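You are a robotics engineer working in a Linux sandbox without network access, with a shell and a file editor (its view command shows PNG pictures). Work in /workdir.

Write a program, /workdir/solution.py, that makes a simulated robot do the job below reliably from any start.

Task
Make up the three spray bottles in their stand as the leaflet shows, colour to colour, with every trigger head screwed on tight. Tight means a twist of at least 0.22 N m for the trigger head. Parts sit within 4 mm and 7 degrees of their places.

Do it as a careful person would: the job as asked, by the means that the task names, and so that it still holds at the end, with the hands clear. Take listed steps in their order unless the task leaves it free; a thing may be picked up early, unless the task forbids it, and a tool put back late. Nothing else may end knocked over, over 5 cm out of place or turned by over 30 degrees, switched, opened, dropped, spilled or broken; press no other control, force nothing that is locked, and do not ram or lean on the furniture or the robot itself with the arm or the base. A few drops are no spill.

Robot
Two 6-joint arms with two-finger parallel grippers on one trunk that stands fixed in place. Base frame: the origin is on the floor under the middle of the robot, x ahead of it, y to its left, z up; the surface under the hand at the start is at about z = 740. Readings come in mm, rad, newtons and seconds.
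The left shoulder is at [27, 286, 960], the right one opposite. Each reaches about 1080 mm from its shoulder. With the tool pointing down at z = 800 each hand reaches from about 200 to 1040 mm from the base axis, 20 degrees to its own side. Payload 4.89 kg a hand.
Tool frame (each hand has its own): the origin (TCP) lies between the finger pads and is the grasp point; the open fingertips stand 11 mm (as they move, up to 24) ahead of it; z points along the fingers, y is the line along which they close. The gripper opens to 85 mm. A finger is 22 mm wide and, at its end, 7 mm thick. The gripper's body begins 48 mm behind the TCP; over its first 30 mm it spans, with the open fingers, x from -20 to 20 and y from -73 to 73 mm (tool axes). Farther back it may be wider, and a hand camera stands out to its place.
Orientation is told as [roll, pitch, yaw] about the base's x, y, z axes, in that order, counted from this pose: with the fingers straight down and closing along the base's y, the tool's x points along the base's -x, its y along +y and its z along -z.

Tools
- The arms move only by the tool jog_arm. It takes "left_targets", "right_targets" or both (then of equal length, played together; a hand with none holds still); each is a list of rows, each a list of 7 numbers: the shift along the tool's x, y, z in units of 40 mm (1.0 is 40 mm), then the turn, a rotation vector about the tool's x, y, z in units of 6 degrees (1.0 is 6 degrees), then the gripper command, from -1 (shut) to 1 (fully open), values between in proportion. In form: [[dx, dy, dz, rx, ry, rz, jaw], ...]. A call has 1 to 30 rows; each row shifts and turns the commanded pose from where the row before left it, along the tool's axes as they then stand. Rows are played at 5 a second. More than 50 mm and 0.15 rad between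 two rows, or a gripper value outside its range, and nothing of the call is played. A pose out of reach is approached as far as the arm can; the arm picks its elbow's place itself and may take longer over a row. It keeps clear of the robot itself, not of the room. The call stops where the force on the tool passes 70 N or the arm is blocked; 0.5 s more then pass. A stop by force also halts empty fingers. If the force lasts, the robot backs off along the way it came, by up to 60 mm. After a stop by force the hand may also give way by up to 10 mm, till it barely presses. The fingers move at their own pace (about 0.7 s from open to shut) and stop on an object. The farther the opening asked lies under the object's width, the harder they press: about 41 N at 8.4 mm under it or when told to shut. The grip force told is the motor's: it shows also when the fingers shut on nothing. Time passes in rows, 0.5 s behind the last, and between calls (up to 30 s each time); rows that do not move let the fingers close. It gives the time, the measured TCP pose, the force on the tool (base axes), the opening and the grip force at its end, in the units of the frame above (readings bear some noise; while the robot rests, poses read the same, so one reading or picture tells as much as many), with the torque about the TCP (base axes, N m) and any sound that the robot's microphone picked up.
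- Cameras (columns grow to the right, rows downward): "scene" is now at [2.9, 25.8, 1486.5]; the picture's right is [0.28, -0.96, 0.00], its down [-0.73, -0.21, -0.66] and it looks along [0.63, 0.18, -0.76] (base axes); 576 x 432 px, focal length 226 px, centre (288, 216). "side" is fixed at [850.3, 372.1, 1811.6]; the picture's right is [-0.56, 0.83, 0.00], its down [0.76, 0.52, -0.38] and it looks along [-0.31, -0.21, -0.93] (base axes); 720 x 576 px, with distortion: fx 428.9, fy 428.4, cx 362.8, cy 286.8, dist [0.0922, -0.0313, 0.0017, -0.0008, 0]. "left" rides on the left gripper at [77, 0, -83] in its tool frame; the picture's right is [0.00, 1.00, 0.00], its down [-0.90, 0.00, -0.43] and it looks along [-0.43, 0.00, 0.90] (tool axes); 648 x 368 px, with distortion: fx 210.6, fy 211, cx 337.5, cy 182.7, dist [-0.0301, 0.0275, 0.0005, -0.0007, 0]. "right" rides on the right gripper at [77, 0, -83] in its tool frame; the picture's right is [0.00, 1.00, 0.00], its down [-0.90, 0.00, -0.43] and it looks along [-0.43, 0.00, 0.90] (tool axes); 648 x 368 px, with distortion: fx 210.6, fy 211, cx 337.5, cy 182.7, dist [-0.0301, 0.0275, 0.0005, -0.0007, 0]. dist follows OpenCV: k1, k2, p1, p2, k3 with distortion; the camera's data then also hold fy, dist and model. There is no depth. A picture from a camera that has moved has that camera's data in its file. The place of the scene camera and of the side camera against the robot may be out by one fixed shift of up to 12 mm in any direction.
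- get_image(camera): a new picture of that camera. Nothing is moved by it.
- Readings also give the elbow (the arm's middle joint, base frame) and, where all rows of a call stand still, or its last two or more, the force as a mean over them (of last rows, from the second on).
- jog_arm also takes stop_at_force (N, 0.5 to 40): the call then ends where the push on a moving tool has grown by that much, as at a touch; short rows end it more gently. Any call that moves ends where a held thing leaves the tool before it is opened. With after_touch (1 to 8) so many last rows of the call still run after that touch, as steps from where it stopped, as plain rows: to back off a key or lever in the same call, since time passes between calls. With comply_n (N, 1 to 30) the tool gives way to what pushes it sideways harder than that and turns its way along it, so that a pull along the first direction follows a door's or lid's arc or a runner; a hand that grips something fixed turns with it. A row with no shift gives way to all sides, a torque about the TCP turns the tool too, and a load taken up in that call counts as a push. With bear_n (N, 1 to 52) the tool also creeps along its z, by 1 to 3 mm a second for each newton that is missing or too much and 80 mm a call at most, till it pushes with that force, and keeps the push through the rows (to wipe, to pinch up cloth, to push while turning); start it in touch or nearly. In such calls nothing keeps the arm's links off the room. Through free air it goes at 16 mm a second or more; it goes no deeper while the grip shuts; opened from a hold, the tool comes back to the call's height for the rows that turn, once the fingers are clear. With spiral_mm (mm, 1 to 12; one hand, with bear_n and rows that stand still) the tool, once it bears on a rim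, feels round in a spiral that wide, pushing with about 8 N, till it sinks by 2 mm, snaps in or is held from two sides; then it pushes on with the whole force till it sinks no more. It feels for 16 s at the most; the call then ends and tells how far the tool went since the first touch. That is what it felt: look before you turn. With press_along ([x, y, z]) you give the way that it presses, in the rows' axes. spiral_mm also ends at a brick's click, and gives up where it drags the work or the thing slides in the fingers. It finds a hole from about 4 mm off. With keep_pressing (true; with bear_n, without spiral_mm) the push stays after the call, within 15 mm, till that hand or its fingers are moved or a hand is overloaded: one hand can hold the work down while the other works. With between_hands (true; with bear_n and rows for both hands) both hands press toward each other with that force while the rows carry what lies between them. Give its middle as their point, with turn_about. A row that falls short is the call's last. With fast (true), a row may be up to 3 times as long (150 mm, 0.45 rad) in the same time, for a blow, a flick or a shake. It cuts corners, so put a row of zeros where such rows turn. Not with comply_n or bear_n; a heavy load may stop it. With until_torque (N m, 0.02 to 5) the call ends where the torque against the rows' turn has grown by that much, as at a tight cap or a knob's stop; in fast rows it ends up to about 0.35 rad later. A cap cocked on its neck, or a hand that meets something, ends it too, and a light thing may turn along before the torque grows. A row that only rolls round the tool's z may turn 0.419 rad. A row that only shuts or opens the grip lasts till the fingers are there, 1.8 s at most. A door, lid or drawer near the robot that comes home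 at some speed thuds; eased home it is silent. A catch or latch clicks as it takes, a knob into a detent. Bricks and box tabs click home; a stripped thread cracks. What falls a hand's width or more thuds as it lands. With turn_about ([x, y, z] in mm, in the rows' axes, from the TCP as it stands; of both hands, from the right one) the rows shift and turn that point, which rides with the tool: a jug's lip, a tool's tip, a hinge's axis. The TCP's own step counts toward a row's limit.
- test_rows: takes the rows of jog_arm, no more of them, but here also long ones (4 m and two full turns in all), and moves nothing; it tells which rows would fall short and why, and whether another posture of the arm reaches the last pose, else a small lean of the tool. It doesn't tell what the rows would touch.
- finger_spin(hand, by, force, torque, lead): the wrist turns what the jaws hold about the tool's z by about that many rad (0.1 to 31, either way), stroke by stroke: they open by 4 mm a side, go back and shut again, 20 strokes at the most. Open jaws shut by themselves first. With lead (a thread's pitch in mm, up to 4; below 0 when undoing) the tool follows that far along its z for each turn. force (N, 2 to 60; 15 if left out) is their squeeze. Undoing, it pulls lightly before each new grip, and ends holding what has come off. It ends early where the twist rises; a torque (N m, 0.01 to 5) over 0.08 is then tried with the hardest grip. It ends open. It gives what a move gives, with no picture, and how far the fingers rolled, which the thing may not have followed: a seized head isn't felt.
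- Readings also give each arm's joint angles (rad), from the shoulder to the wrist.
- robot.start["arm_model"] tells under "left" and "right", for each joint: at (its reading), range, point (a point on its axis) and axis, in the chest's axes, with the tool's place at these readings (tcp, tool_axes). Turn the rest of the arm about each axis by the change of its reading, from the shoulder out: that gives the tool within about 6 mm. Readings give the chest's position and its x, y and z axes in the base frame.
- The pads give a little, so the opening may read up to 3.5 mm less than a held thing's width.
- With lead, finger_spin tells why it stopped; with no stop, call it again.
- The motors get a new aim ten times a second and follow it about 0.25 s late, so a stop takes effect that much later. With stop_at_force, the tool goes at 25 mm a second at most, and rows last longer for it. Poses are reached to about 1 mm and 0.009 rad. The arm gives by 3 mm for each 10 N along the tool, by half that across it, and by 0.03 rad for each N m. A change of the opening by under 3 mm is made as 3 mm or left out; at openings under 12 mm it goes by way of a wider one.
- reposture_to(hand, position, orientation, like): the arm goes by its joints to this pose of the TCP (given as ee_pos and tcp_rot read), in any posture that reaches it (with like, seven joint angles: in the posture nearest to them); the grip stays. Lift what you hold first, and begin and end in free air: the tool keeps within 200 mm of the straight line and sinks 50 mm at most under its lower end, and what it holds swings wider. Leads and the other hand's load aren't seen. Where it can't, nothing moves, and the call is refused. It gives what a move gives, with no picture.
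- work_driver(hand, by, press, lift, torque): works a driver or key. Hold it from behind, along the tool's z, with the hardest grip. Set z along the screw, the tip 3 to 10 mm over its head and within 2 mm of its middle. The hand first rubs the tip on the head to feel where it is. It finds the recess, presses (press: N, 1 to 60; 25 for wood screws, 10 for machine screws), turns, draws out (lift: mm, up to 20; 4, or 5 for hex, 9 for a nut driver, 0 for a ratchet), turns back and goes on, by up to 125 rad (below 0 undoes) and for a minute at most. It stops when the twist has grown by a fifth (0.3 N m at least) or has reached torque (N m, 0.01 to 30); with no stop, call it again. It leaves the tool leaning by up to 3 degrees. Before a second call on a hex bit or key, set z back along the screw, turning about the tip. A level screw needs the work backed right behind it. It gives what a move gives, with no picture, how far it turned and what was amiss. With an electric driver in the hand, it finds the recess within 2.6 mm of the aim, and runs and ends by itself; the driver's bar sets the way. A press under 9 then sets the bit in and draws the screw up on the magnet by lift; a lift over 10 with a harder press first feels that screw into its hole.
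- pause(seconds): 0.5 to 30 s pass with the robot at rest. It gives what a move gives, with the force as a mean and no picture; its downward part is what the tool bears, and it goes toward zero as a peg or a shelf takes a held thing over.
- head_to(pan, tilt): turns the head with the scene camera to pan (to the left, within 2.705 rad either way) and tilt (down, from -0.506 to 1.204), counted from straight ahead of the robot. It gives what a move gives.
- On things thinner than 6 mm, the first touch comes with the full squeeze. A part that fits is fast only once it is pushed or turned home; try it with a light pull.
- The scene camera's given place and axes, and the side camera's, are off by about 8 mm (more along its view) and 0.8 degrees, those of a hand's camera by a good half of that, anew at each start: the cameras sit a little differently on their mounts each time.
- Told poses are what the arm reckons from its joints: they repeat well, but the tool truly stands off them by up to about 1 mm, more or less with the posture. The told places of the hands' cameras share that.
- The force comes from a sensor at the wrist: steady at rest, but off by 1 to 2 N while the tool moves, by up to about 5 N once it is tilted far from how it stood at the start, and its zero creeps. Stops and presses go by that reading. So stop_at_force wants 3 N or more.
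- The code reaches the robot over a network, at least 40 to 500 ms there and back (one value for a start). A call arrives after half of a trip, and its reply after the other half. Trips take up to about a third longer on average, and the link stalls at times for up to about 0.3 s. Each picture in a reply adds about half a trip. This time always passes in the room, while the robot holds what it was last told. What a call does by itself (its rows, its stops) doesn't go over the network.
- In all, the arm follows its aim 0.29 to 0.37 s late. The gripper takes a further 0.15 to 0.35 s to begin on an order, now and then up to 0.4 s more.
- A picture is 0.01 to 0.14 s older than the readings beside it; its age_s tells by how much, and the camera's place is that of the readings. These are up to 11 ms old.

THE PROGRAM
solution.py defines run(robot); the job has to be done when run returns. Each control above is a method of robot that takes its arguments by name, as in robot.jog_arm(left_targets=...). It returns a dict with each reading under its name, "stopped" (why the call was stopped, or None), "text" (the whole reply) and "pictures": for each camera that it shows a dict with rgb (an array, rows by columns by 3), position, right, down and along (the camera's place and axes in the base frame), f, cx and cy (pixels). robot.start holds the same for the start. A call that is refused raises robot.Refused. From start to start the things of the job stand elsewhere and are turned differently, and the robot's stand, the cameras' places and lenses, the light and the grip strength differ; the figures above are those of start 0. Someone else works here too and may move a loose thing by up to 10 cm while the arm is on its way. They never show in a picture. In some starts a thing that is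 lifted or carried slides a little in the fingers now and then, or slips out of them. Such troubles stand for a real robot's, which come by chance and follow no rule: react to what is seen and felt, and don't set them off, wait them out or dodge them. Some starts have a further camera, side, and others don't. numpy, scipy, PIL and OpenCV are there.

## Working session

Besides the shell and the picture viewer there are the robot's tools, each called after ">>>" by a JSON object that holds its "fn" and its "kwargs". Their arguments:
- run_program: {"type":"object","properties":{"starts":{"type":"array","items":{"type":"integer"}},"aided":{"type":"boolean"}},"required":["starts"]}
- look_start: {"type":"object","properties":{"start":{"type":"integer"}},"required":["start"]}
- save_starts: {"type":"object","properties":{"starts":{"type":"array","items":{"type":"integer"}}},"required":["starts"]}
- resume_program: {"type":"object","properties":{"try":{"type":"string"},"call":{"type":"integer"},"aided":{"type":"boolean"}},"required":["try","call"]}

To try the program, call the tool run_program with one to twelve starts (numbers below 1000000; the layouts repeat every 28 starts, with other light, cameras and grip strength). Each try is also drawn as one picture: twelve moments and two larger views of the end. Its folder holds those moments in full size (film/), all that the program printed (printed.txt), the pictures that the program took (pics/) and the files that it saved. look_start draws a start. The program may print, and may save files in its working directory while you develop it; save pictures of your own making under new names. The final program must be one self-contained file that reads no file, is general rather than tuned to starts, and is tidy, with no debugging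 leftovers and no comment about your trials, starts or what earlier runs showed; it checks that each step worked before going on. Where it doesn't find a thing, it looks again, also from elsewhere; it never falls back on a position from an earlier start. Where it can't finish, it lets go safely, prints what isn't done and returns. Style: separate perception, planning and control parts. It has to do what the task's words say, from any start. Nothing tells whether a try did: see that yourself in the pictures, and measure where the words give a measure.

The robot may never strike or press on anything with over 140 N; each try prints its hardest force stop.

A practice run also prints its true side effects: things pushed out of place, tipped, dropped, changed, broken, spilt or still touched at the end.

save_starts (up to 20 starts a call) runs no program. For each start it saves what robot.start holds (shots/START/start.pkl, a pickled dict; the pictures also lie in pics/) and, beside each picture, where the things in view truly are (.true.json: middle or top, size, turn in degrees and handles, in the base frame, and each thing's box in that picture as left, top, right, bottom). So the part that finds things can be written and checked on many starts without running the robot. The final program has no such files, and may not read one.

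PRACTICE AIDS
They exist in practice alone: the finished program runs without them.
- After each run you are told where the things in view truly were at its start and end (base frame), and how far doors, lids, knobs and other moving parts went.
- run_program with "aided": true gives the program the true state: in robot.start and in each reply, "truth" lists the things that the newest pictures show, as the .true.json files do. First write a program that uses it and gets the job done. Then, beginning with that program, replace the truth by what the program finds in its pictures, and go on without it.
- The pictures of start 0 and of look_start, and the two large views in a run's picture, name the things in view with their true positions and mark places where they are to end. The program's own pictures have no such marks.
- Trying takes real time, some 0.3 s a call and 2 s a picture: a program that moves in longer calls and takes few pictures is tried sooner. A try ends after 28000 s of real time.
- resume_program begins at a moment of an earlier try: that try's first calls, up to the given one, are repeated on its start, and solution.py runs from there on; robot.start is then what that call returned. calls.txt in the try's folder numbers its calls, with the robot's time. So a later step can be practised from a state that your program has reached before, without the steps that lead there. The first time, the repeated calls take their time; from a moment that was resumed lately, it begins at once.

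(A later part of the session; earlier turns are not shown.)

>>> {"fn": "run_program", "kwargs": {"starts": [0,7,2,4,5,6], "aided": true}}

```text
start 0: the program ran to its end; ended at 2254 s after 1485 calls; force stops 0; side effects: none; picture: runs/019_start0/film.png
truly, at the start (base frame, mm): bottle stand middle [604.0, 227.0, 763.0], turned -91.0 degrees; washroom refill bottle middle [535.0, 555.0, 834.0], turned -90.0 degrees; warning collar middle [428.0, 620.0, 751.0], turned 154.0 degrees; dip tube middle [475.0, -194.0, 835.0], turned -90.0 degrees; glass refill bottle middle [796.0, 571.0, 826.0], turned 160.0 degrees; warning collar middle [369.0, 234.0, 745.0], turned -174.0 degrees; dip tube middle [571.0, -194.0, 835.0], turned -90.0 degrees; counter refill bottle middle [446.0, 251.0, 826.0], turned 86.0 degrees; warning collar middle [355.0, 353.0, 745.0], turned 157.0 degrees; dip tube middle [666.0, -195.0, 835.0], turned -90.0 degrees; trigger head middle [646.0, -136.0, 765.0], turned -99.0 degrees; trigger head middle [439.0, 121.0, 757.0], turned 55.0 degrees; trigger head middle [541.0, -97.0, 782.0], turned 125.0 degrees; cistern block box middle [660.0, -285.0, 781.0], turned -86.0 degrees; spray leaflet middle [849.0, 214.0, 873.0], turned -92.0 degrees; cistern block box middle [750.0, -280.0, 781.0], turned -96.0 degrees
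truly, at the end (base frame, mm): bottle stand middle [604.0, 227.0, 763.0], turned -91.0 degrees; washroom refill bottle middle [605.0, 342.0, 839.0], turned -91.0 degrees; warning collar middle [605.0, 341.0, 899.0], turned 115.0 degrees; dip tube middle [603.0, 111.0, 854.0], turned -60.0 degrees; glass refill bottle middle [604.0, 226.0, 839.0], turned 90.0 degrees; warning collar middle [602.0, 111.0, 899.0], turned 161.0 degrees; dip tube middle [604.0, 226.0, 854.0], turned -62.0 degrees; counter refill bottle middle [603.0, 111.0, 839.0], turned 91.0 degrees; warning collar middle [604.0, 227.0, 899.0], turned 123.0 degrees; dip tube middle [605.0, 341.0, 854.0], turned -32.0 degrees; trigger head middle [646.0, -136.0, 765.0], turned -99.0 degrees; trigger head middle [621.0, 228.0, 940.0], turned 95.0 degrees; trigger head middle [587.0, 113.0, 940.0], turned -95.0 degrees; bleach ticket middle [586.0, 822.0, 771.0], turned -90.0 degrees
truly, parts that move: yellow display tray left front ear turns from 90 (shut) to 0 (open) degrees: 0 at the start, 0 to 0 on the way, 0 at the end; yellow display tray left inner wall turns from 90 (shut) to 0 (open) degrees: 0 at the start, 0 to 0 on the way, 0 at the end; yellow display tray left back ear turns from 90 (shut) to 0 (open) degrees: 0 at the start, 0 to 0 on the way, 0 at the end
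449 green head: it doesn't turn back; trying again
471 green head: it doesn't turn back; trying again
622 green head: its thread doesn't bite; trying again
662 green head: it has jammed on its thread; trying again
720 green head: it has jammed on its thread; trying again
814 SCREWED green head turned 751.0 next 744.3 True [586.9 111.9 941.3] y-95 t0 err [ 0.9 -1.1  1.3] (y-95 t0) [600.9 111.7 840.5] y91 t0 err [-2.1 -0.3  1.5] (y90 t0)
821 red head: no room to take it; trying again
828 red head: no room to take it; trying again
841 blue head: it has been moved; trying again
898 blue head: it doesn't turn back; trying again
920 blue head: it doesn't turn back; trying again
942 blue head: it doesn't turn back; trying again
1292 blue head: it can't be made out on its neck; trying again
1299 blue head: it isn't where it was; trying again
1483 Giving up: the blue head is nowhere to be seen
1485 Not done: red head, blue head
calls 1485 robot s 2254 real s 3017

start 7: the program ran to its end; ended at 3515 s after 1845 calls; force stops 0; side effects: none; picture: runs/019_start7/film.png
truly, at the start (base frame, mm): bottle stand middle [484.0, 70.0, 763.0], turned -91.0 degrees; washroom refill bottle middle [470.0, 396.0, 834.0], turned -90.0 degrees; warning collar middle [376.0, 81.0, 745.0], turned -28.0 degrees; dip tube middle [377.0, -303.0, 835.0], turned -87.0 degrees; glass refill bottle middle [710.0, 421.0, 762.0], turned -83.0 degrees; warning collar middle [373.0, 162.0, 745.0], turned -42.0 degrees; dip tube middle [473.0, -297.0, 835.0], turned -87.0 degrees; counter refill bottle middle [418.0, 294.0, 834.0], turned 138.0 degrees; warning collar middle [394.0, 484.0, 745.0], turned -159.0 degrees; dip tube middle [567.0, -291.0, 835.0], turned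 -87.0 degrees; trigger head middle [369.0, -387.0, 757.0], turned -103.0 degrees; trigger head middle [286.0, -173.0, 760.0], turned -148.0 degrees; trigger head middle [466.0, -191.0, 782.0], turned -177.0 degrees; cistern block box middle [610.0, -435.0, 781.0], turned -86.0 degrees; yellow display tray left front ear middle [561.0, -589.0, 741.0], turned to 0.0 degrees (shut 90.0, open 0.0); cistern block box middle [700.0, -430.0, 781.0], turned -96.0 degrees
truly, at the end (base frame, mm): bottle stand middle [484.0, 70.0, 763.0], turned -91.0 degrees; washroom refill bottle middle [485.0, 184.0, 839.0], turned -87.0 degrees; warning collar middle [482.0, 70.0, 899.0], turned -26.0 degrees; dip tube middle [485.0, 183.0, 854.0], turned -56.0 degrees; glass refill bottle middle [484.0, 70.0, 839.0], turned -91.0 degrees; warning collar middle [482.0, -46.0, 899.0], turned -58.0 degrees; dip tube middle [482.0, -45.0, 854.0], turned -29.0 degrees; counter refill bottle middle [482.0, -46.0, 839.0], turned 91.0 degrees; warning collar middle [485.0, 184.0, 899.0], turned -146.0 degrees; dip tube middle [483.0, 69.0, 854.0], turned -55.0 degrees; trigger head middle [497.0, 170.0, 945.0], turned 46.0 degrees; trigger head middle [286.0, -173.0, 760.0], turned -148.0 degrees; trigger head middle [498.0, -48.0, 940.0], turned 85.0 degrees; bathroom cleaner ticket middle [536.0, 768.0, 771.0], turned -90.0 degrees; bleach ticket middle [536.0, 672.0, 771.0], turned -90.0 degrees; floor cleaner ticket middle [584.0, 768.0, 771.0], turned -90.0 degrees
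truly, parts that move: yellow display tray left front ear turns from 90 (shut) to 0 (open) degrees: 0 at the start, 0 to 0 on the way, 0 at the end; yellow display tray left inner wall turns from 90 (shut) to 0 (open) degrees: 0 at the start, 0 to 0 on the way, 0 at the end; yellow display tray front wall turns from 90 (shut) to 0 (open) degrees: 0 at the start, 0 to 0 on the way, 0 at the end
497 green head: it doesn't turn back; trying again
519 green head: it doesn't turn back; trying again
596 SCREWED green head turned 755.5 next 748.6 False [466.5 -42.4 939.5] y-99 t0 err [ 0.5  0.6 -0.5] (y-99 t0) [481.2 -44.8 839.6] y91 t0 err [-0.8  1.2  0.6] (y91 t0)
765 SCREWED green head turned 930.4 next 923.7 False [497.6 -43.5 939.4] y94 t0 err [-0.4  0.5 -0.6] (y94 t0) [482.  -44.5 839.8] y91 t0 err [-0.   1.5  0.8] (y90 t0)
933 green head: its thread doesn't bite; trying again
974 green head: it has jammed on its thread; trying again
1054 SCREWED green head turned 757.1 next 749.3 True [498.  -47.1 939.8] y84 t0 err [-0.   0.9 -0.2] (y84 t0) [482.  -44.5 839.8] y91 t0 err [-0.   1.5  0.8] (y91 t0)
1105 red head: it doesn't turn back; trying again
1253 red head: its thread doesn't bite; trying again
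1312 SCREWED red head turned 658.4 next 651.1 False [487.1 168.5 939.4] y8 t0 err [-0.9  0.5 -0.6] (y7 t0) [484.5 183.  839.3] y90 t0 err [-1.5 -1.   0.3] (y-90 t0)
1471 red head: its thread doesn't bite; trying again
1575 SCREWED red head turned 751.7 next 744.8 False [486.3 200.3 939.1] y176 t0 err [-0.7  0.3 -0.9] (y176 t0) [484.5 183.8 840.3] y90 t0 err [-1.5 -0.2  1.3] (y-89 t0)
1645 red head: the hand met something; trying again
1654 red head: it isn't where it was; trying again
1843 Giving up: the red head is nowhere to be seen
1845 Not done: red head, blue head
calls 1845 robot s 3515 real s 5383

start 2: the program ran to its end; ended at 3026 s after 1670 calls; force stops 0; side effects: none; picture: runs/019_start2/film.png
truly, at the start (base frame, mm): bottle stand middle [448.0, 60.0, 763.0], turned -92.0 degrees; washroom refill bottle middle [435.0, 405.0, 834.0], turned -90.0 degrees; warning collar middle [255.0, 171.0, 745.0], turned 74.0 degrees; dip tube middle [322.0, -315.0, 835.0], turned -86.0 degrees; glass refill bottle middle [564.0, 263.0, 834.0], turned -89.0 degrees; warning collar middle [331.0, 135.0, 745.0], turned 170.0 degrees; dip tube middle [417.0, -307.0, 835.0], turned -86.0 degrees; counter refill bottle middle [390.0, 633.0, 762.0], turned -162.0 degrees; warning collar middle [332.0, 201.0, 745.0], turned 168.0 degrees; dip tube middle [511.0, -300.0, 835.0], turned -86.0 degrees; trigger head middle [583.0, -337.0, 762.0], turned -83.0 degrees; trigger head middle [240.0, -249.0, 760.0], turned -176.0 degrees; trigger head middle [451.0, -223.0, 782.0], turned 3.0 degrees; cistern block box middle [560.0, -435.0, 781.0], turned -86.0 degrees; trigger board middle [412.0, -248.0, 764.0], turned -86.0 degrees; spray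 leaflet middle [746.0, 49.0, 873.0], turned -102.0 degrees
truly, at the end (base frame, mm): bottle stand middle [448.0, 60.0, 763.0], turned -92.0 degrees; washroom refill bottle middle [451.0, 175.0, 839.0], turned -90.0 degrees; warning collar middle [448.0, 60.0, 899.0], turned 37.0 degrees; dip tube middle [451.0, 175.0, 854.0], turned -25.0 degrees; glass refill bottle middle [449.0, 61.0, 839.0], turned -90.0 degrees; warning collar middle [446.0, -53.0, 899.0], turned 152.0 degrees; dip tube middle [449.0, 60.0, 854.0], turned -13.0 degrees; counter refill bottle middle [446.0, -54.0, 839.0], turned 89.0 degrees; warning collar middle [451.0, 175.0, 899.0], turned 165.0 degrees; dip tube middle [446.0, -55.0, 854.0], turned -62.0 degrees; trigger head middle [582.0, -331.0, 763.0], turned -78.0 degrees; trigger head middle [432.0, 61.0, 940.0], turned -91.0 degrees; trigger head middle [445.0, -71.0, 940.0], turned -1.0 degrees; bathroom cleaner ticket middle [486.0, 768.0, 771.0], turned -90.0 degrees; bleach ticket middle [486.0, 672.0, 771.0], turned -90.0 degrees; small bathroom cleaner bottle middle [616.0, 778.0, 829.0], turned 96.0 degrees
truly, parts that move: yellow display tray left front ear turns from 90 (shut) to 0 (open) degrees: 0 at the start, 0 to 0 on the way, 0 at the end; yellow display tray front wall turns from 90 (shut) to 0 (open) degrees: 0 at the start, 0 to 0 on the way, 0 at the end; yellow display tray left inner wall turns from 90 (shut) to 0 (open) degrees: 0 at the start, 0 to 0 on the way, 0 at the end
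289 collar: stopped on the way; trying again
495 green head: it doesn't turn back; trying again
517 green head: it doesn't turn back; trying again
665 green head: its thread doesn't bite; trying again
723 SCREWED green head turned 708.8 next 702.0 False [432.7 -63.2 939.3] y-53 t0 err [ 0.7  0.8 -0.7] (y-54 t0) [445.4 -53.7 840. ] y90 t0 err [0.4 0.3 1. ] (y90 t0)
890 green head: its thread doesn't bite; trying again
940 green head: it has jammed on its thread; trying again
1087 SCREWED green head turned 845.2 next 838.6 False [457.2 -43.8 939.9] y132 t0 err [ 0.2  0.2 -0.1] (y132 t0) [444.9 -53.2 839.8] y90 t0 err [-0.1  1.8  0.8] (y90 t0)
1247 green head: its thread doesn't bite; trying again
1306 SCREWED green head turned 755.3 next 747.8 True [445.4 -69.6 939.4] y-1 t0 err [ 0.4  1.4 -0.6] (y-1 t0) [444.6 -53.6 840.6] y89 t0 err [-1.4  0.4  1.6] (y89 t0)
1320 blue head: no way there; trying again
1373 blue head: it doesn't turn back; trying again
1395 blue head: it doesn't turn back; trying again
1460 SCREWED blue head turned 753.7 next 746.9 True [432.8  61.6 939.5] y-91 t0 err [ 0.8  0.6 -0.5] (y-91 t0) [446.3  60.3 839.3] y88 t0 err [-2.7 -0.7  0.3] (y-90 t0)
1483 red head: no way there; trying again
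1513 red head: no way there; trying again
1541 red head: no way there; trying again
1570 red head: it slipped out of the fingers; trying again
1605 red head: no way there; trying again
1633 red head: no way there; trying again
1661 red head: no way there; trying again
1668 Giving up: the heads could not all be fitted
1670 Not done: red head
calls 1670 robot s 3026 real s 4193

start 4: the program ran to its end; ended at 1877 s after 940 calls; force stops 0; side effects: none; picture: runs/019_start4/film.png
truly, at the start (base frame, mm): bottle stand middle [511.0, 39.0, 763.0], turned -46.0 degrees; washroom refill bottle middle [535.0, 405.0, 834.0], turned -90.0 degrees; warning collar middle [651.0, 250.0, 751.0], turned -178.0 degrees; dip tube middle [440.0, -300.0, 835.0], turned -90.0 degrees; glass refill bottle middle [758.0, 318.0, 826.0], turned 113.0 degrees; warning collar middle [631.0, 469.0, 751.0], turned 32.0 degrees; dip tube middle [535.0, -300.0, 835.0], turned -90.0 degrees; counter refill bottle middle [338.0, 576.0, 772.0], turned 17.0 degrees; warning collar middle [438.0, 235.0, 745.0], turned 169.0 degrees; dip tube middle [630.0, -300.0, 835.0], turned -90.0 degrees; trigger head middle [729.0, -328.0, 759.0], turned 46.0 degrees; trigger head middle [385.0, -169.0, 762.0], turned -169.0 degrees; trigger head middle [535.0, -194.0, 782.0], turned 180.0 degrees; cistern block box middle [660.0, -435.0, 781.0], turned -86.0 degrees; cistern block box middle [750.0, -430.0, 781.0], turned -96.0 degrees; yellow display tray left inner wall middle [705.0, -531.0, 741.0], turned to 0.0 degrees (shut 90.0, open 0.0)
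truly, at the end (base frame, mm): bottle stand middle [512.0, 40.0, 763.0], turned -46.0 degrees; washroom refill bottle middle [431.0, 121.0, 839.0], turned -47.0 degrees; warning collar middle [592.0, -42.0, 899.0], turned 169.0 degrees; dip tube middle [592.0, -41.0, 854.0], turned -71.0 degrees; glass refill bottle middle [512.0, 39.0, 839.0], turned 135.0 degrees; warning collar middle [512.0, 40.0, 899.0], turned -15.0 degrees; dip tube middle [513.0, 41.0, 854.0], turned -44.0 degrees; counter refill bottle middle [592.0, -42.0, 839.0], turned -41.0 degrees; warning collar middle [432.0, 121.0, 899.0], turned 148.0 degrees; dip tube middle [432.0, 122.0, 854.0], turned -46.0 degrees; trigger head middle [729.0, -328.0, 759.0], turned 46.0 degrees; trigger head middle [385.0, -169.0, 762.0], turned -169.0 degrees; trigger head middle [579.0, -52.0, 940.0], turned -52.0 degrees; bathroom cleaner ticket middle [586.0, 768.0, 771.0], turned -90.0 degrees; bleach ticket middle [586.0, 672.0, 771.0], turned -90.0 degrees
truly, parts that move: yellow display tray left inner wall turns from 90 (shut) to 0 (open) degrees: 0 at the start, 0 to 0 on the way, 0 at the end
484 green head: it doesn't turn back; trying again
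506 green head: it doesn't turn back; trying again
528 green head: it doesn't turn back; trying again
550 green head: it doesn't turn back; trying again
619 SCREWED green head turned 751.8 next 745.1 False [581.2 -53.2 938. ] y-51 t0 err [ 0.2 -0.2 -2. ] (y-51 t0) [593.5 -44.1 838.7] y-42 t0 err [ 0.5 -2.1 -0.3] (y-44 t0)
783 green head: its thread doesn't bite; trying again
826 green head: it has jammed on its thread; trying again
917 SCREWED green head turned 762.5 next 755.7 False [578.5 -51.8 937.7] y-56 t0 err [ 0.5 -0.8 -2.3] (y-57 t0) [593.6 -43.7 838.8] y-42 t0 err [ 1.6 -1.7 -0.2] (y-44 t0)
936 green head: it doesn't turn back; trying again
938 Giving up: the heads could not all be fitted
940 Not done: red head, blue head, green head
calls 940 robot s 1877 real s 2177

start 5: the program ran to its end; ended at 3189 s after 2001 calls; force stops 0; side effects: none; picture: runs/019_start5/film.png
truly, at the start (base frame, mm): bottle stand middle [509.0, 220.0, 763.0], turned -92.0 degrees; washroom refill bottle middle [435.0, 555.0, 834.0], turned -90.0 degrees; warning collar middle [276.0, 538.0, 751.0], turned -93.0 degrees; dip tube middle [343.0, -193.0, 835.0], turned -89.0 degrees; glass refill bottle middle [571.0, 471.0, 834.0], turned -32.0 degrees; warning collar middle [278.0, 421.0, 751.0], turned -162.0 degrees; dip tube middle [438.0, -190.0, 835.0], turned -89.0 degrees; counter refill bottle middle [364.0, 195.0, 826.0], turned 172.0 degrees; warning collar middle [271.0, 606.0, 750.0], turned -78.0 degrees; dip tube middle [533.0, -188.0, 835.0], turned -89.0 degrees; trigger head middle [633.0, -171.0, 757.0], turned -29.0 degrees; trigger head middle [295.0, -31.0, 762.0], turned 115.0 degrees; trigger head middle [436.0, -84.0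, 782.0], turned -179.0 degrees; spray leaflet middle [734.0, 173.0, 873.0], turned -98.0 degrees; cistern block box middle [560.0, -285.0, 781.0], turned -86.0 degrees; cistern block box middle [650.0, -280.0, 781.0], turned -96.0 degrees
truly, at the end (base frame, mm): bottle stand middle [509.0, 220.0, 763.0], turned -92.0 degrees; washroom refill bottle middle [513.0, 334.0, 839.0], turned -93.0 degrees; warning collar middle [514.0, 334.0, 899.0], turned 178.0 degrees; dip tube middle [513.0, 335.0, 854.0], turned -39.0 degrees; glass refill bottle middle [509.0, 220.0, 839.0], turned -93.0 degrees; warning collar middle [509.0, 219.0, 899.0], turned 140.0 degrees; dip tube middle [505.0, 105.0, 854.0], turned -62.0 degrees; counter refill bottle middle [505.0, 104.0, 839.0], turned 89.0 degrees; warning collar middle [505.0, 103.0, 899.0], turned 149.0 degrees; dip tube middle [509.0, 220.0, 854.0], turned -61.0 degrees; trigger head middle [497.0, 332.0, 940.0], turned -84.0 degrees; trigger head middle [295.0, -31.0, 762.0], turned 115.0 degrees; trigger head middle [520.0, 100.0, 940.0], turned 75.0 degrees; bleach ticket middle [486.0, 822.0, 771.0], turned -90.0 degrees; toilet cleaner ticket middle [534.0, 822.0, 771.0], turned -90.0 degrees; small floor cleaner bottle middle [616.0, 840.0, 829.0], turned -100.0 degrees
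truly, parts that move: yellow display tray left front ear turns from 90 (shut) to 0 (open) degrees: 0 at the start, 0 to 0 on the way, 0 at the end; yellow display tray left inner wall turns from 90 (shut) to 0 (open) degrees: 0 at the start, 0 to 0 on the way, 0 at the end; yellow display tray front wall turns from 90 (shut) to 0 (open) degrees: 0 at the start, 0 to 0 on the way, 0 at the end; yellow display tray right front ear turns from 90 (shut) to 0 (open) degrees: 0 at the start, 0 to 0 on the way, 0 at the end; yellow display tray left outer wall turns from 90 (shut) to 0 (open) degrees: 0 at the start, 0 to 0 on the way, 0 at the end
223 collar: no way there; trying again
282 collar: it slipped out of the fingers; trying again
312 collar: it has been moved; trying again
547 green head: it doesn't turn back; trying again
569 green head: it doesn't turn back; trying again
601 green head: it doesn't turn back; trying again
969 SCREWED green head turned 931.9 next 565.5 False [521.6 102.2 939.8] y82 t0 err [ 0.6  0.2 -0.2] (y82 t0) [505.7 105.6 839.2] y-88 t0 err [1.7 1.6 0.2] (y89 t0)
1142 green head: its thread doesn't bite; trying again
1182 green head: it has jammed on its thread; trying again
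1340 SCREWED green head turned 751.7 next 744.3 False [521.8 104.1 939.2] y89 t0 err [ 0.8  0.1 -0.8] (y89 t0) [506.3 106.3 838.9] y-88 t0 err [ 2.3  2.3 -0.1] (y89 t0)
1517 SCREWED green head turned 944.3 next 577.5 True [521.5 100.1 940. ] y75 t0 err [1.5 0.1 0. ] (y74 t0) [506.7 106.1 839.2] y-88 t0 err [1.7 2.1 0.2] (y89 t0)
1584 red head: it doesn't turn back; trying again
1606 red head: it doesn't turn back; trying again
1628 red head: it doesn't turn back; trying again
1903 red head: its thread doesn't bite; trying again
1955 red head: it has jammed on its thread; trying again
1975 red head: it doesn't turn back; trying again
1997 red head: it doesn't turn back; trying again
1999 Giving up: the heads could not all be fitted
2001 Not done: red head, blue head
calls 2001 robot s 3189 real s 5424

start 6: the program ran to its end; ended at 1120 s after 765 calls; force stops 0; side effects: none; picture: runs/019_start6/film.png
truly, at the start (base frame, mm): bottle stand middle [541.0, 118.0, 763.0], turned 100.0 degrees; washroom refill bottle middle [485.0, 455.0, 834.0], turned -90.0 degrees; warning collar middle [407.0, 197.0, 745.0], turned 175.0 degrees; dip tube middle [379.0, -272.0, 835.0], turned -94.0 degrees; glass refill bottle middle [808.0, 482.0, 826.0], turned -159.0 degrees; warning collar middle [429.0, 538.0, 745.0], turned 104.0 degrees; dip tube middle [474.0, -279.0, 835.0], turned -94.0 degrees; counter refill bottle middle [316.0, 265.0, 826.0], turned -79.0 degrees; warning collar middle [525.0, 536.0, 745.0], turned -43.0 degrees; dip tube middle [569.0, -286.0, 835.0], turned -94.0 degrees; trigger head middle [301.0, 19.0, 757.0], turned 163.0 degrees; trigger head middle [673.0, -258.0, 757.0], turned 116.0 degrees; trigger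 head middle [482.0, -173.0, 782.0], turned 176.0 degrees; cistern block box middle [610.0, -385.0, 781.0], turned -86.0 degrees; cistern block box middle [700.0, -380.0, 781.0], turned -96.0 degrees; yellow display tray left inner wall middle [655.0, -481.0, 741.0], turned to 0.0 degrees (shut 90.0, open 0.0)
truly, at the end (base frame, mm): bottle stand middle [535.0, 115.0, 763.0], turned 103.0 degrees; washroom refill bottle middle [560.0, 3.0, 839.0], turned -82.0 degrees; warning collar middle [561.0, 3.0, 899.0], turned 155.0 degrees; dip tube middle [561.0, 3.0, 854.0], turned -56.0 degrees; glass refill bottle middle [535.0, 115.0, 839.0], turned 103.0 degrees; warning collar middle [510.0, 228.0, 899.0], turned 58.0 degrees; dip tube middle [509.0, 229.0, 854.0], turned -41.0 degrees; counter refill bottle middle [510.0, 228.0, 839.0], turned -73.0 degrees; warning collar middle [535.0, 116.0, 899.0], turned -85.0 degrees; dip tube middle [536.0, 115.0, 854.0], turned 0.0 degrees; trigger head middle [301.0, 19.0, 757.0], turned 163.0 degrees; trigger head middle [673.0, -258.0, 757.0], turned 116.0 degrees; trigger head middle [526.0, 226.0, 946.0], turned 81.0 degrees; bleach ticket middle [536.0, 722.0, 771.0], turned -90.0 degrees; bathroom cleaner ticket middle [536.0, 818.0, 771.0], turned -90.0 degrees; toilet cleaner ticket middle [584.0, 722.0, 771.0], turned -90.0 degrees
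truly, parts that move: yellow display tray left inner wall turns from 90 (shut) to 0 (open) degrees: 0 at the start, 0 to 0 on the way, 0 at the end; yellow display tray front wall turns from 90 (shut) to 0 (open) degrees: 0 at the start, 0 to 0 on the way, 0 at the end; yellow display tray left wall top turns from 90 (shut) to 0 (open) degrees: 0 at the start, 0 to 0 on the way, 0 at the end
433 tube: its seat isn't where it was; trying again
512 tube: its seat isn't where it was; trying again
628 green head: it doesn't turn back; trying again
650 green head: it doesn't turn back; trying again
672 green head: it doesn't turn back; trying again
694 green head: it doesn't turn back; trying again
716 green head: it doesn't turn back; trying again
738 green head: it doesn't turn back; trying again
761 green head: it doesn't turn back; trying again
763 Giving up: the heads could not all be fitted
765 Not done: red head, blue head, green head
calls 765 robot s 1120 real s 1159
```

```bash
cd /workdir/runs; awk '$1>=405 && $1<=815' 019_start0/dbg.txt | grep -v "still\|jog" | cut -c1-150 | awk '{ if ($3=="twist" && $4=="-2.5" && $10<0.06) {n++; if (n%12) next}; print}' | head -120
```

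```text
407 648 close green head True 0.81 0.80 [541.2 -97.8 782.6] y125 t0 err [ 0.2 -0.8  0.6] (y125 t0)
407 648 PICK green head left g0 L0 cost 0.3 -> green bottle 
424 680  held 0.27 0.45 (13 fits) d [ 1.  -0.1  1.6] [-0.  -2.3  0. ] [588.  119.2 983.9] y-121 t2 err [ 1.  -1.8 -0.1] (y-121 t0)
424 680  seat green bottle True 0.59 [601.  111.9 839.4] y91 t0 err [-1.  -1.1  0.4] (y89 t0)
426 686  put o 28.1 rel target [ 1.  -0.2 -0.5]
429 689  sits True 0.60 [587.4 119.2 946.5] y-119 t0 err [ 0.4 -1.8  0.5] (y-119 t0)
437 695 close green head True 0.79 0.76 [587.5 119.4 946.8] y-119 t0 err [ 0.5 -1.6  0.8] (y-119 t0)
437 695 PICK green head left g0 L0 cost 0.0 -> green bottle 
449 713   twist 48.2 by 10.4 turned 0.0 Tz -0.160 F [0.4 0.4 0. ] dz 2.3 o 28.3
449 713 !! green head: it doesn't turn back; trying again
459 721 close green head True 0.78 0.75 [587.4 116.1 946.9] y-112 t0 err [ 0.4 -0.9  0.9] (y-111 t0)
459 721 PICK green head left g0 L0 cost 0.0 -> green bottle 
471 740   twist 40.5 by 2.6 turned 0.0 Tz 0.000 F [0.8 0.  0. ] dz 0.2 o 28.3
471 740 !! green head: it doesn't turn back; trying again
481 748 close green head True 0.78 0.66 [585.5 120.  946.6] y-109 t0 err [0.5 1.  1.6] (y-108 t6)
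481 748 PICK green head left g0 L0 cost 0.0 -> green bottle 
493 771   twist 170.1 by 169.8 turned 0.0 Tz 0.000 F [ 0.6  0.  -0.4] dz 2.1 o 28.1
498 790   twist 179.8 by 180.0 turned 0.0 Tz -0.010 F [ 0.6  0.8 -0.6] dz 2.3 o 28.1
503 806   twist 47.2 by 47.1 turned 0.0 Tz -0.020 F [ 0.3  0.4 -0.5] dz 2.4 o 28.1
505 813   twist -204.1 by -204.3 turned 204.3 Tz 0.010 F [ 2.3 -0.6  6.2] dz 1.9 o 28.1
510 832   twist -180.2 by -180.4 turned 384.7 Tz 0.020 F [ 3.5 -1.6  3.7] dz 1.0 o 28.1
515 852   twist -179.5 by -179.7 turned 564.4 Tz 0.020 F [ 4.1 -1.1  0.9] dz 0.2 o 28.1
520 871   twist -150.6 by -150.5 turned 714.9 Tz 0.010 F [ 3.5 -1.1  1.5] dz 0.3 o 28.1
536 897   twist -2.5 by -2.6 turned 745.1 Tz 0.010 F [1.8 0.4 0.2] dz 0.0 o 28.1
548 909   twist -2.5 by -2.6 turned 775.3 Tz 0.020 F [ 1.2 -1.3 -0.5] dz 0.4 o 28.1
560 920   twist -2.5 by -2.5 turned 805.2 Tz 0.030 F [3.7 0.9 0.3] dz 0.0 o 28.1
572 932   twist -2.5 by -2.4 turned 835.2 Tz 0.040 F [5.8 0.9 0.2] dz -0.1 o 28.1
575 935   twist -2.5 by -2.5 turned 842.7 Tz 0.060 F [6.3 1.2 0.3] dz 0.0 o 28.1
582 942   twist -2.5 by -2.7 turned 860.1 Tz 0.060 F [ 6.5  1.3 -0.1] dz 0.0 o 28.1
584 944   twist -2.5 by -2.5 turned 865.0 Tz 0.060 F [ 6.9  0.1 -0.2] dz -0.1 o 28.1
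587 947   twist -2.5 by -2.6 turned 872.6 Tz 0.050 F [ 7.5 -0.6 -0.4] dz 0.1 o 28.1
599 958   twist -2.5 by -2.6 turned 902.7 Tz 0.040 F [ 5.2 -1.1 -0.5] dz 0.1 o 28.1
615 985   twist -2.5 by -2.4 turned 932.5 Tz 0.060 F [ 2.2 -0.4  0.4] dz 0.4 o 28.1
616 986   twist -2.5 by -2.3 turned 934.8 Tz 0.130 F [ 2.5 -0.2  1.2] dz 0.1 o 28.1
617 987   twist -1.0 by -1.1 turned 935.9 Tz 0.170 F [ 3.1 -0.4  0.1] dz -0.1 o 28.1
618 988   twist -1.0 by -0.8 turned 936.7 Tz 0.210 F [ 2.8 -1.2  0.2] dz -0.1 o 28.1
619 989   twist -1.0 by -1.0 turned 937.7 Tz 0.270 F [2.6 0.1 0.5] dz -0.1 o 28.1
620 990   twist -1.0 by -1.1 turned 938.8 Tz 0.320 F [ 2.8 -0.8  0. ] dz -0.1 o 28.1
621 991   twist -1.0 by -0.7 turned 939.5 Tz 0.350 F [ 2.8 -2.2  0.1] dz -0.3 o 28.1
622 992   twist -1.0 by -0.9 turned 940.4 Tz 0.370 F [ 2.5 -1.8  0. ] dz -0.2 o 28.1
622 992 !! green head: its thread doesn't bite; trying again
632 1000 close green head True 0.78 0.76 [617.  105.7 940. ] y69 t0 err [ 0.  -1.3 -0. ] (y69 t0)
632 1000 PICK green head left g0 L0 cost 0.0 -> green bottle 
644 1023   twist 171.9 by 171.8 turned 0.0 Tz -0.040 F [0.5 0.4 0.1] dz 1.5 o 28.1
649 1039   twist 48.0 by 48.5 turned 0.0 Tz -0.020 F [ 0.1  0.3 -0.2] dz 1.9 o 28.1
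651 1046   twist -205.1 by -205.1 turned 205.1 Tz 0.040 F [-0.3  0.5  3.9] dz 0.0 o 27.6
656 1062   twist -179.5 by -13.7 turned 218.8 Tz -0.010 F [0.4 1.  0.4] dz -0.3 o 28.1
657 1063   twist -2.5 by -2.5 turned 221.3 Tz 0.010 F [0.4 0.7 0.4] dz -0.5 o 28.1
659 1065   twist -2.5 by -1.1 turned 225.1 Tz 0.440 F [0.3 1.  0.3] dz -0.0 o 28.1
660 1066   twist 7.5 by 6.4 turned 218.7 Tz -0.010 F [ 0.4  0.7 -0.1] dz 0.3 o 28.1
662 1069 !! green head: it has jammed on its thread; trying again
670 1074 close green head True 0.78 0.75 [617.2 104.9 940.3] y71 t0 err [-0.8 -1.1  0.3] (y71 t0)
670 1074 PICK green head left g0 L0 cost 0.0 -> green bottle 
682 1097   twist 170.5 by 170.5 turned 54.6 Tz -0.030 F [ 0.4 -0.1 -0.1] dz -0.1 o 28.1
687 1117   twist 179.7 by 179.4 turned 0.0 Tz -0.050 F [-0.2  1.7  0. ] dz 2.2 o 28.1
692 1136   twist 180.1 by 180.1 turned 0.0 Tz -0.050 F [-0.3  1.6  0.2] dz 1.6 o 28.1
697 1152   twist 48.1 by 47.9 turned 0.0 Tz -0.050 F [1.3 1.1 0.3] dz 2.3 o 28.1
699 1161   twist -204.7 by -204.6 turned 204.6 Tz 0.020 F [0.6 3.9 3.4] dz -0.1 o 28.1
704 1181   twist -180.2 by -180.2 turned 384.8 Tz 0.030 F [-0.4  1.8  3.4] dz 0.4 o 28.1
709 1200   twist -179.3 by -179.6 turned 564.4 Tz 0.030 F [-0.6  2.   3.3] dz 0.0 o 27.6
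714 1215   twist -150.6 by -13.3 turned 577.7 Tz -0.010 F [0.  0.4 0.3] dz -0.5 o 28.1
716 1217   twist -2.5 by -2.1 turned 582.1 Tz 0.190 F [-0.9  1.4  0.4] dz 0.2 o 28.1
717 1218   twist -1.0 by -0.8 turned 582.9 Tz 0.470 F [-1.3  1.1  0. ] dz 0.1 o 28.1
718 1220   twist 7.5 by 6.9 turned 576.0 Tz -0.040 F [-0.2  2.4 -0.2] dz 0.0 o 28.1
720 1222 !! green head: it has jammed on its thread; trying again
728 1228 close green head True 0.76 0.75 [617.9 105.5 940.3] y73 t0 err [-0.1 -1.5  0.3] (y73 t0)
728 1228 PICK green head left g0 L0 cost 0.0 -> green bottle 
740 1251   twist 168.7 by 169.0 turned 414.0 Tz -0.050 F [-1.2  1.2 -1.5] dz -0.1 o 28.1
745 1270   twist 179.1 by 179.0 turned 235.0 Tz -0.040 F [-0.9  1.5  0.4] dz 0.3 o 28.1
750 1290   twist 180.4 by 180.0 turned 55.0 Tz -0.020 F [-0.8  1.1  0.1] dz 0.0 o 28.1
755 1309   twist 181.1 by 181.5 turned 0.0 Tz -0.010 F [ 0.   1.5 -0.3] dz 2.3 o 28.1
760 1328   twist 179.1 by 179.2 turned 0.0 Tz 0.020 F [ 0.1  0.1 -0.2] dz 1.9 o 28.1
765 1344   twist 47.5 by 47.8 turned 0.0 Tz -0.010 F [0.2 0.4 0.1] dz 2.4 o 28.1
767 1351   twist -204.9 by -205.0 turned 205.0 Tz 0.040 F [0.7 1.2 3. ] dz -0.2 o 28.1
772 1371   twist -179.5 by -179.7 turned 384.7 Tz 0.010 F [-0.5  1.8  3. ] dz -0.3 o 28.1
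777 1390   twist -180.1 by -180.1 turned 564.7 Tz 0.030 F [-0.8  2.3  3.1] dz 0.1 o 28.1
782 1409   twist -150.3 by -150.4 turned 715.2 Tz 0.020 F [-1.6  1.1  3.8] dz -0.1 o 28.1
796 1433   twist -2.5 by -2.5 turned 740.1 Tz 0.020 F [ 0.4 -0.5  0.4] dz 0.1 o 28.1
798 1435   twist -2.5 by -2.3 turned 745.2 Tz 0.100 F [-1.5  0.6  0.6] dz -0.2 o 28.1
799 1436   twist -2.5 by -2.2 turned 747.3 Tz 0.190 F [-2.5  1.6  1.2] dz -0.2 o 28.1
800 1437   twist -1.0 by -1.1 turned 748.4 Tz 0.240 F [-1.9  2.2 -1.1] dz -0.3 o 28.1
801 1438   twist -1.0 by -0.6 turned 749.0 Tz 0.270 F [-2.4  1.7 -2.2] dz 0.1 o 28.1
802 1439   twist -1.0 by -1.1 turned 750.1 Tz 0.320 F [-3.   2.   0.3] dz 0.3 o 27.6
803 1440   twist -1.0 by -0.9 turned 751.0 Tz 0.360 F [-3.1  2.1  0.7] dz 0.2 o 27.6
804 1442   twist 7.5 by 6.4 turned 744.6 Tz -0.020 F [-3.   0.7  0.7] dz -0.6 o 27.6
814 1450 !! SCREWED green head turned 751.0 next 744.3 True [586.9 111.9 941.3] y-95 t0 err [ 0.9 -1.1  1.3] (y-95 t0) [600.9 111.7 840.5] y91 t0 err 
```

```bash
cd /workdir/dev; wc -l p*.py; cat p1_common.py; cat p5_control.py
```

```text
   90 p1_common.py
  130 p2_shapes.py
  628 p3_perception.py
  394 p4_planning.py
  105 p5_control.py
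  477 p6_job.py
   37 pl.py
 1861 total
"""Makes up three spray bottles in their stand: bottles, collars, dip tubes, trigger heads.

Parts of this file: geometry and part shapes, perception, planning, control, the job.
Lengths are in mm; a pose is a 4 x 4 matrix in the robot's base frame.
"""
import contextlib
import copy
import dataclasses
import functools
import itertools

import cv2
import numpy as np
from scipy import ndimage
from scipy.optimize import least_squares, linear_sum_assignment
from scipy.spatial import ConvexHull, cKDTree
from scipy.spatial.transform import Rotation

# ======================================================================================
# Geometry
# ======================================================================================

TABLE = 740.0
TABLE_EDGE = 185.0
UP = np.array([0.0, 0.0, 1.0])
DEG = np.pi / 180
PINCH = 16.0


def shift(x=0.0, y=0.0, z=0.0):
    pose = np.eye(4)
    pose[:3, 3] = x, y, z
    return pose


def turn(x=0.0, y=0.0, z=0.0):
    """The pose that turns by this rotation vector, in degrees."""
    pose = np.eye(4)
    pose[:3, :3] = cv2.Rodrigues(np.array([x, y, z], float) * DEG)[0]
    return pose


def inverse(pose):
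    return np.linalg.inv(pose)


def apply(pose, points):
    return np.asarray(points, float) @ pose[:3, :3].T + pose[:3, 3]


def unit(vectors):
    return vectors / np.maximum(np.linalg.norm(vectors, axis=-1, keepdims=True), 1e-12)


def wrap(degrees, period=360.0):
    return (degrees + period / 2) % period - period / 2


def yaw_of(pose):
    return np.arctan2(pose[1, 0] - pose[0, 1], pose[0, 0] + pose[1, 1]) / DEG


def tilt_of(pose):
    return np.arccos(np.clip(pose[2, 2], -1, 1)) / DEG


def rotation_between(a, b):
    """The rotation vector from pose a to pose b, in degrees about the axes of a."""
    return Rotation.from_matrix(a[:3, :3].T @ b[:3, :3]).as_rotvec() / DEG


def gap(a, b):
    """How far apart two poses are, in mm and in degrees."""
    return np.linalg.norm(a[:3, 3] - b[:3, 3]), np.linalg.norm(rotation_between(a, b))


def blend(a, b, share):
    place = a[:3, 3] + share * (b[:3, 3] - a[:3, 3])
    return shift(*(place - a[:3, 3])) @ a @ turn(*(share * rotation_between(a, b)))


def tool_pose(place, yaw=0.0, pitch=0.0, roll=0.0):
    """A pose of the tool; with no angles the fingers point straight down."""
    return shift(*place) @ turn(z=yaw) @ turn(y=pitch) @ turn(x=roll) @ turn(y=180)


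def fingertip(opening):
    """How far the fingertips stand ahead of the TCP: they swing on links as they close."""
    return np.sqrt(57.15 ** 2 - (opening / 2 - 5.5) ** 2) - 32.6



# ======================================================================================
# Control
# ======================================================================================

class Trouble(Exception):
    """A step didn't work out; it may be taken again."""


class Blocked(Trouble):
    """A hand can't get somewhere."""


class Failure(Exception):
    """The job can't be finished."""


class Arm:
    """One arm with its gripper and camera: it follows poses, and keeps its latest readings."""

    def __init__(self, robot, side):
        self.robot, self.side = robot, side
        self.kinematics = Kinematics(robot.start["arm_model"][side], np.array(robot.start["chest position"]))
        self.camera = Camera(robot.start["pictures"][side])
        self.asked = 85.0
        self.note(robot.start)
        self.idle_torque = self.torque

    def note(self, reply):
        place, angles, self.opening, self.force, self.torque = (
            np.array(reply[f"{self.side}_{name}"], float) for name in ("ee_pos", "tcp_rot", "opening", "ft_force", "ft_torque"))
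        self.pose = tool_pose(place, *angles[::-1] / DEG)
        self.stopped = reply.get("stopped")

    def view(self):
        picture = self.robot.get_image(camera=self.side)["pictures"][self.side]
        view = View(self.camera, picture, self.pose, float(self.opening))
        self.pose = view.tool
        return view

    def views(self, poses):
        """A picture from each of these poses, which lie close together."""
        views = []
        for pose in poses:
            if not self.is_at(pose, 1.5, 0.5):
                self.follow([pose])
            views.append(self.view())
        return views

    def rows(self, poses):
        """The rows that lead from the present pose through these."""
        return [[*map(float, np.r_[(inverse(a) @ b)[:3, 3] / 40, rotation_between(a, b) / 6]), min(self.asked / 42.5 - 1, 1.0)]
                for a, b in zip([self.pose, *poses], poses)]

    def jog(self, poses, **options):
        self.note(self.robot.jog_arm(**{f"{self.side}_targets": self.rows(poses)}, **options))

    def can_follow(self, path):
        """Whether the robot finds this path in reach and clear of itself."""
        poses = [path[k] for k in np.unique(np.linspace(0, len(path) - 1, 30).round().astype(int))]
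        try:
            return "fall short" not in self.robot.test_rows(**{f"{self.side}_targets": self.rows(poses)})["text"]
        except self.robot.Refused:
            return True

    def follow(self, path, **options):
        """Goes through these poses on straight lines. Tells whether it has arrived."""
        poses = []
        for a, b in zip([self.pose, *path], path):
            count = int(max(np.divide(gap(a, b), (46, 8)))) + 1
            poses += [blend(a, b, (k + 1) / count) for k in range(count)]
        for first in range(0, len(poses), 30):
            batch = poses[first:first + 30]
            self.jog(batch, **options)
            if self.stopped or not self.is_at(batch[-1], 5, 2):
                return False
        return True

    def is_at(self, pose, millimetres, degrees):
        return all(np.less(gap(self.pose, pose), (millimetres, degrees)))

    def feel_to(self, goal, force=5.0):
        """Goes straight to a goal, slowly at first and at last, till it touches something. Gives the way left."""
        start, length = self.pose, max(gap(self.pose, goal)[0], 0.1)
        stations = np.linspace(0, length, int(length / 2.3) + 2)[1:]
        stations = stations[(stations < 30) | (stations > length - 22)]
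        self.follow([blend(start, goal, station / length) for station in stations], stop_at_force=force)
        return gap(self.pose, goal)[0]

    def rise(self, height):
        return self.follow([shift(z=height) @ self.pose])

    def set_opening(self, width):
        if width != self.asked:
            self.asked, self.idle_torque = width, self.torque
            self.jog([self.pose])

    @property
    def twisting(self):
        """The clockwise torque on what the fingers have shut on."""
        return self.torque[2] - self.idle_torque[2]

    def holds(self, grip):
        return self.opening > grip.squeeze + 2.5 and abs(self.opening - grip.width) < 5
```

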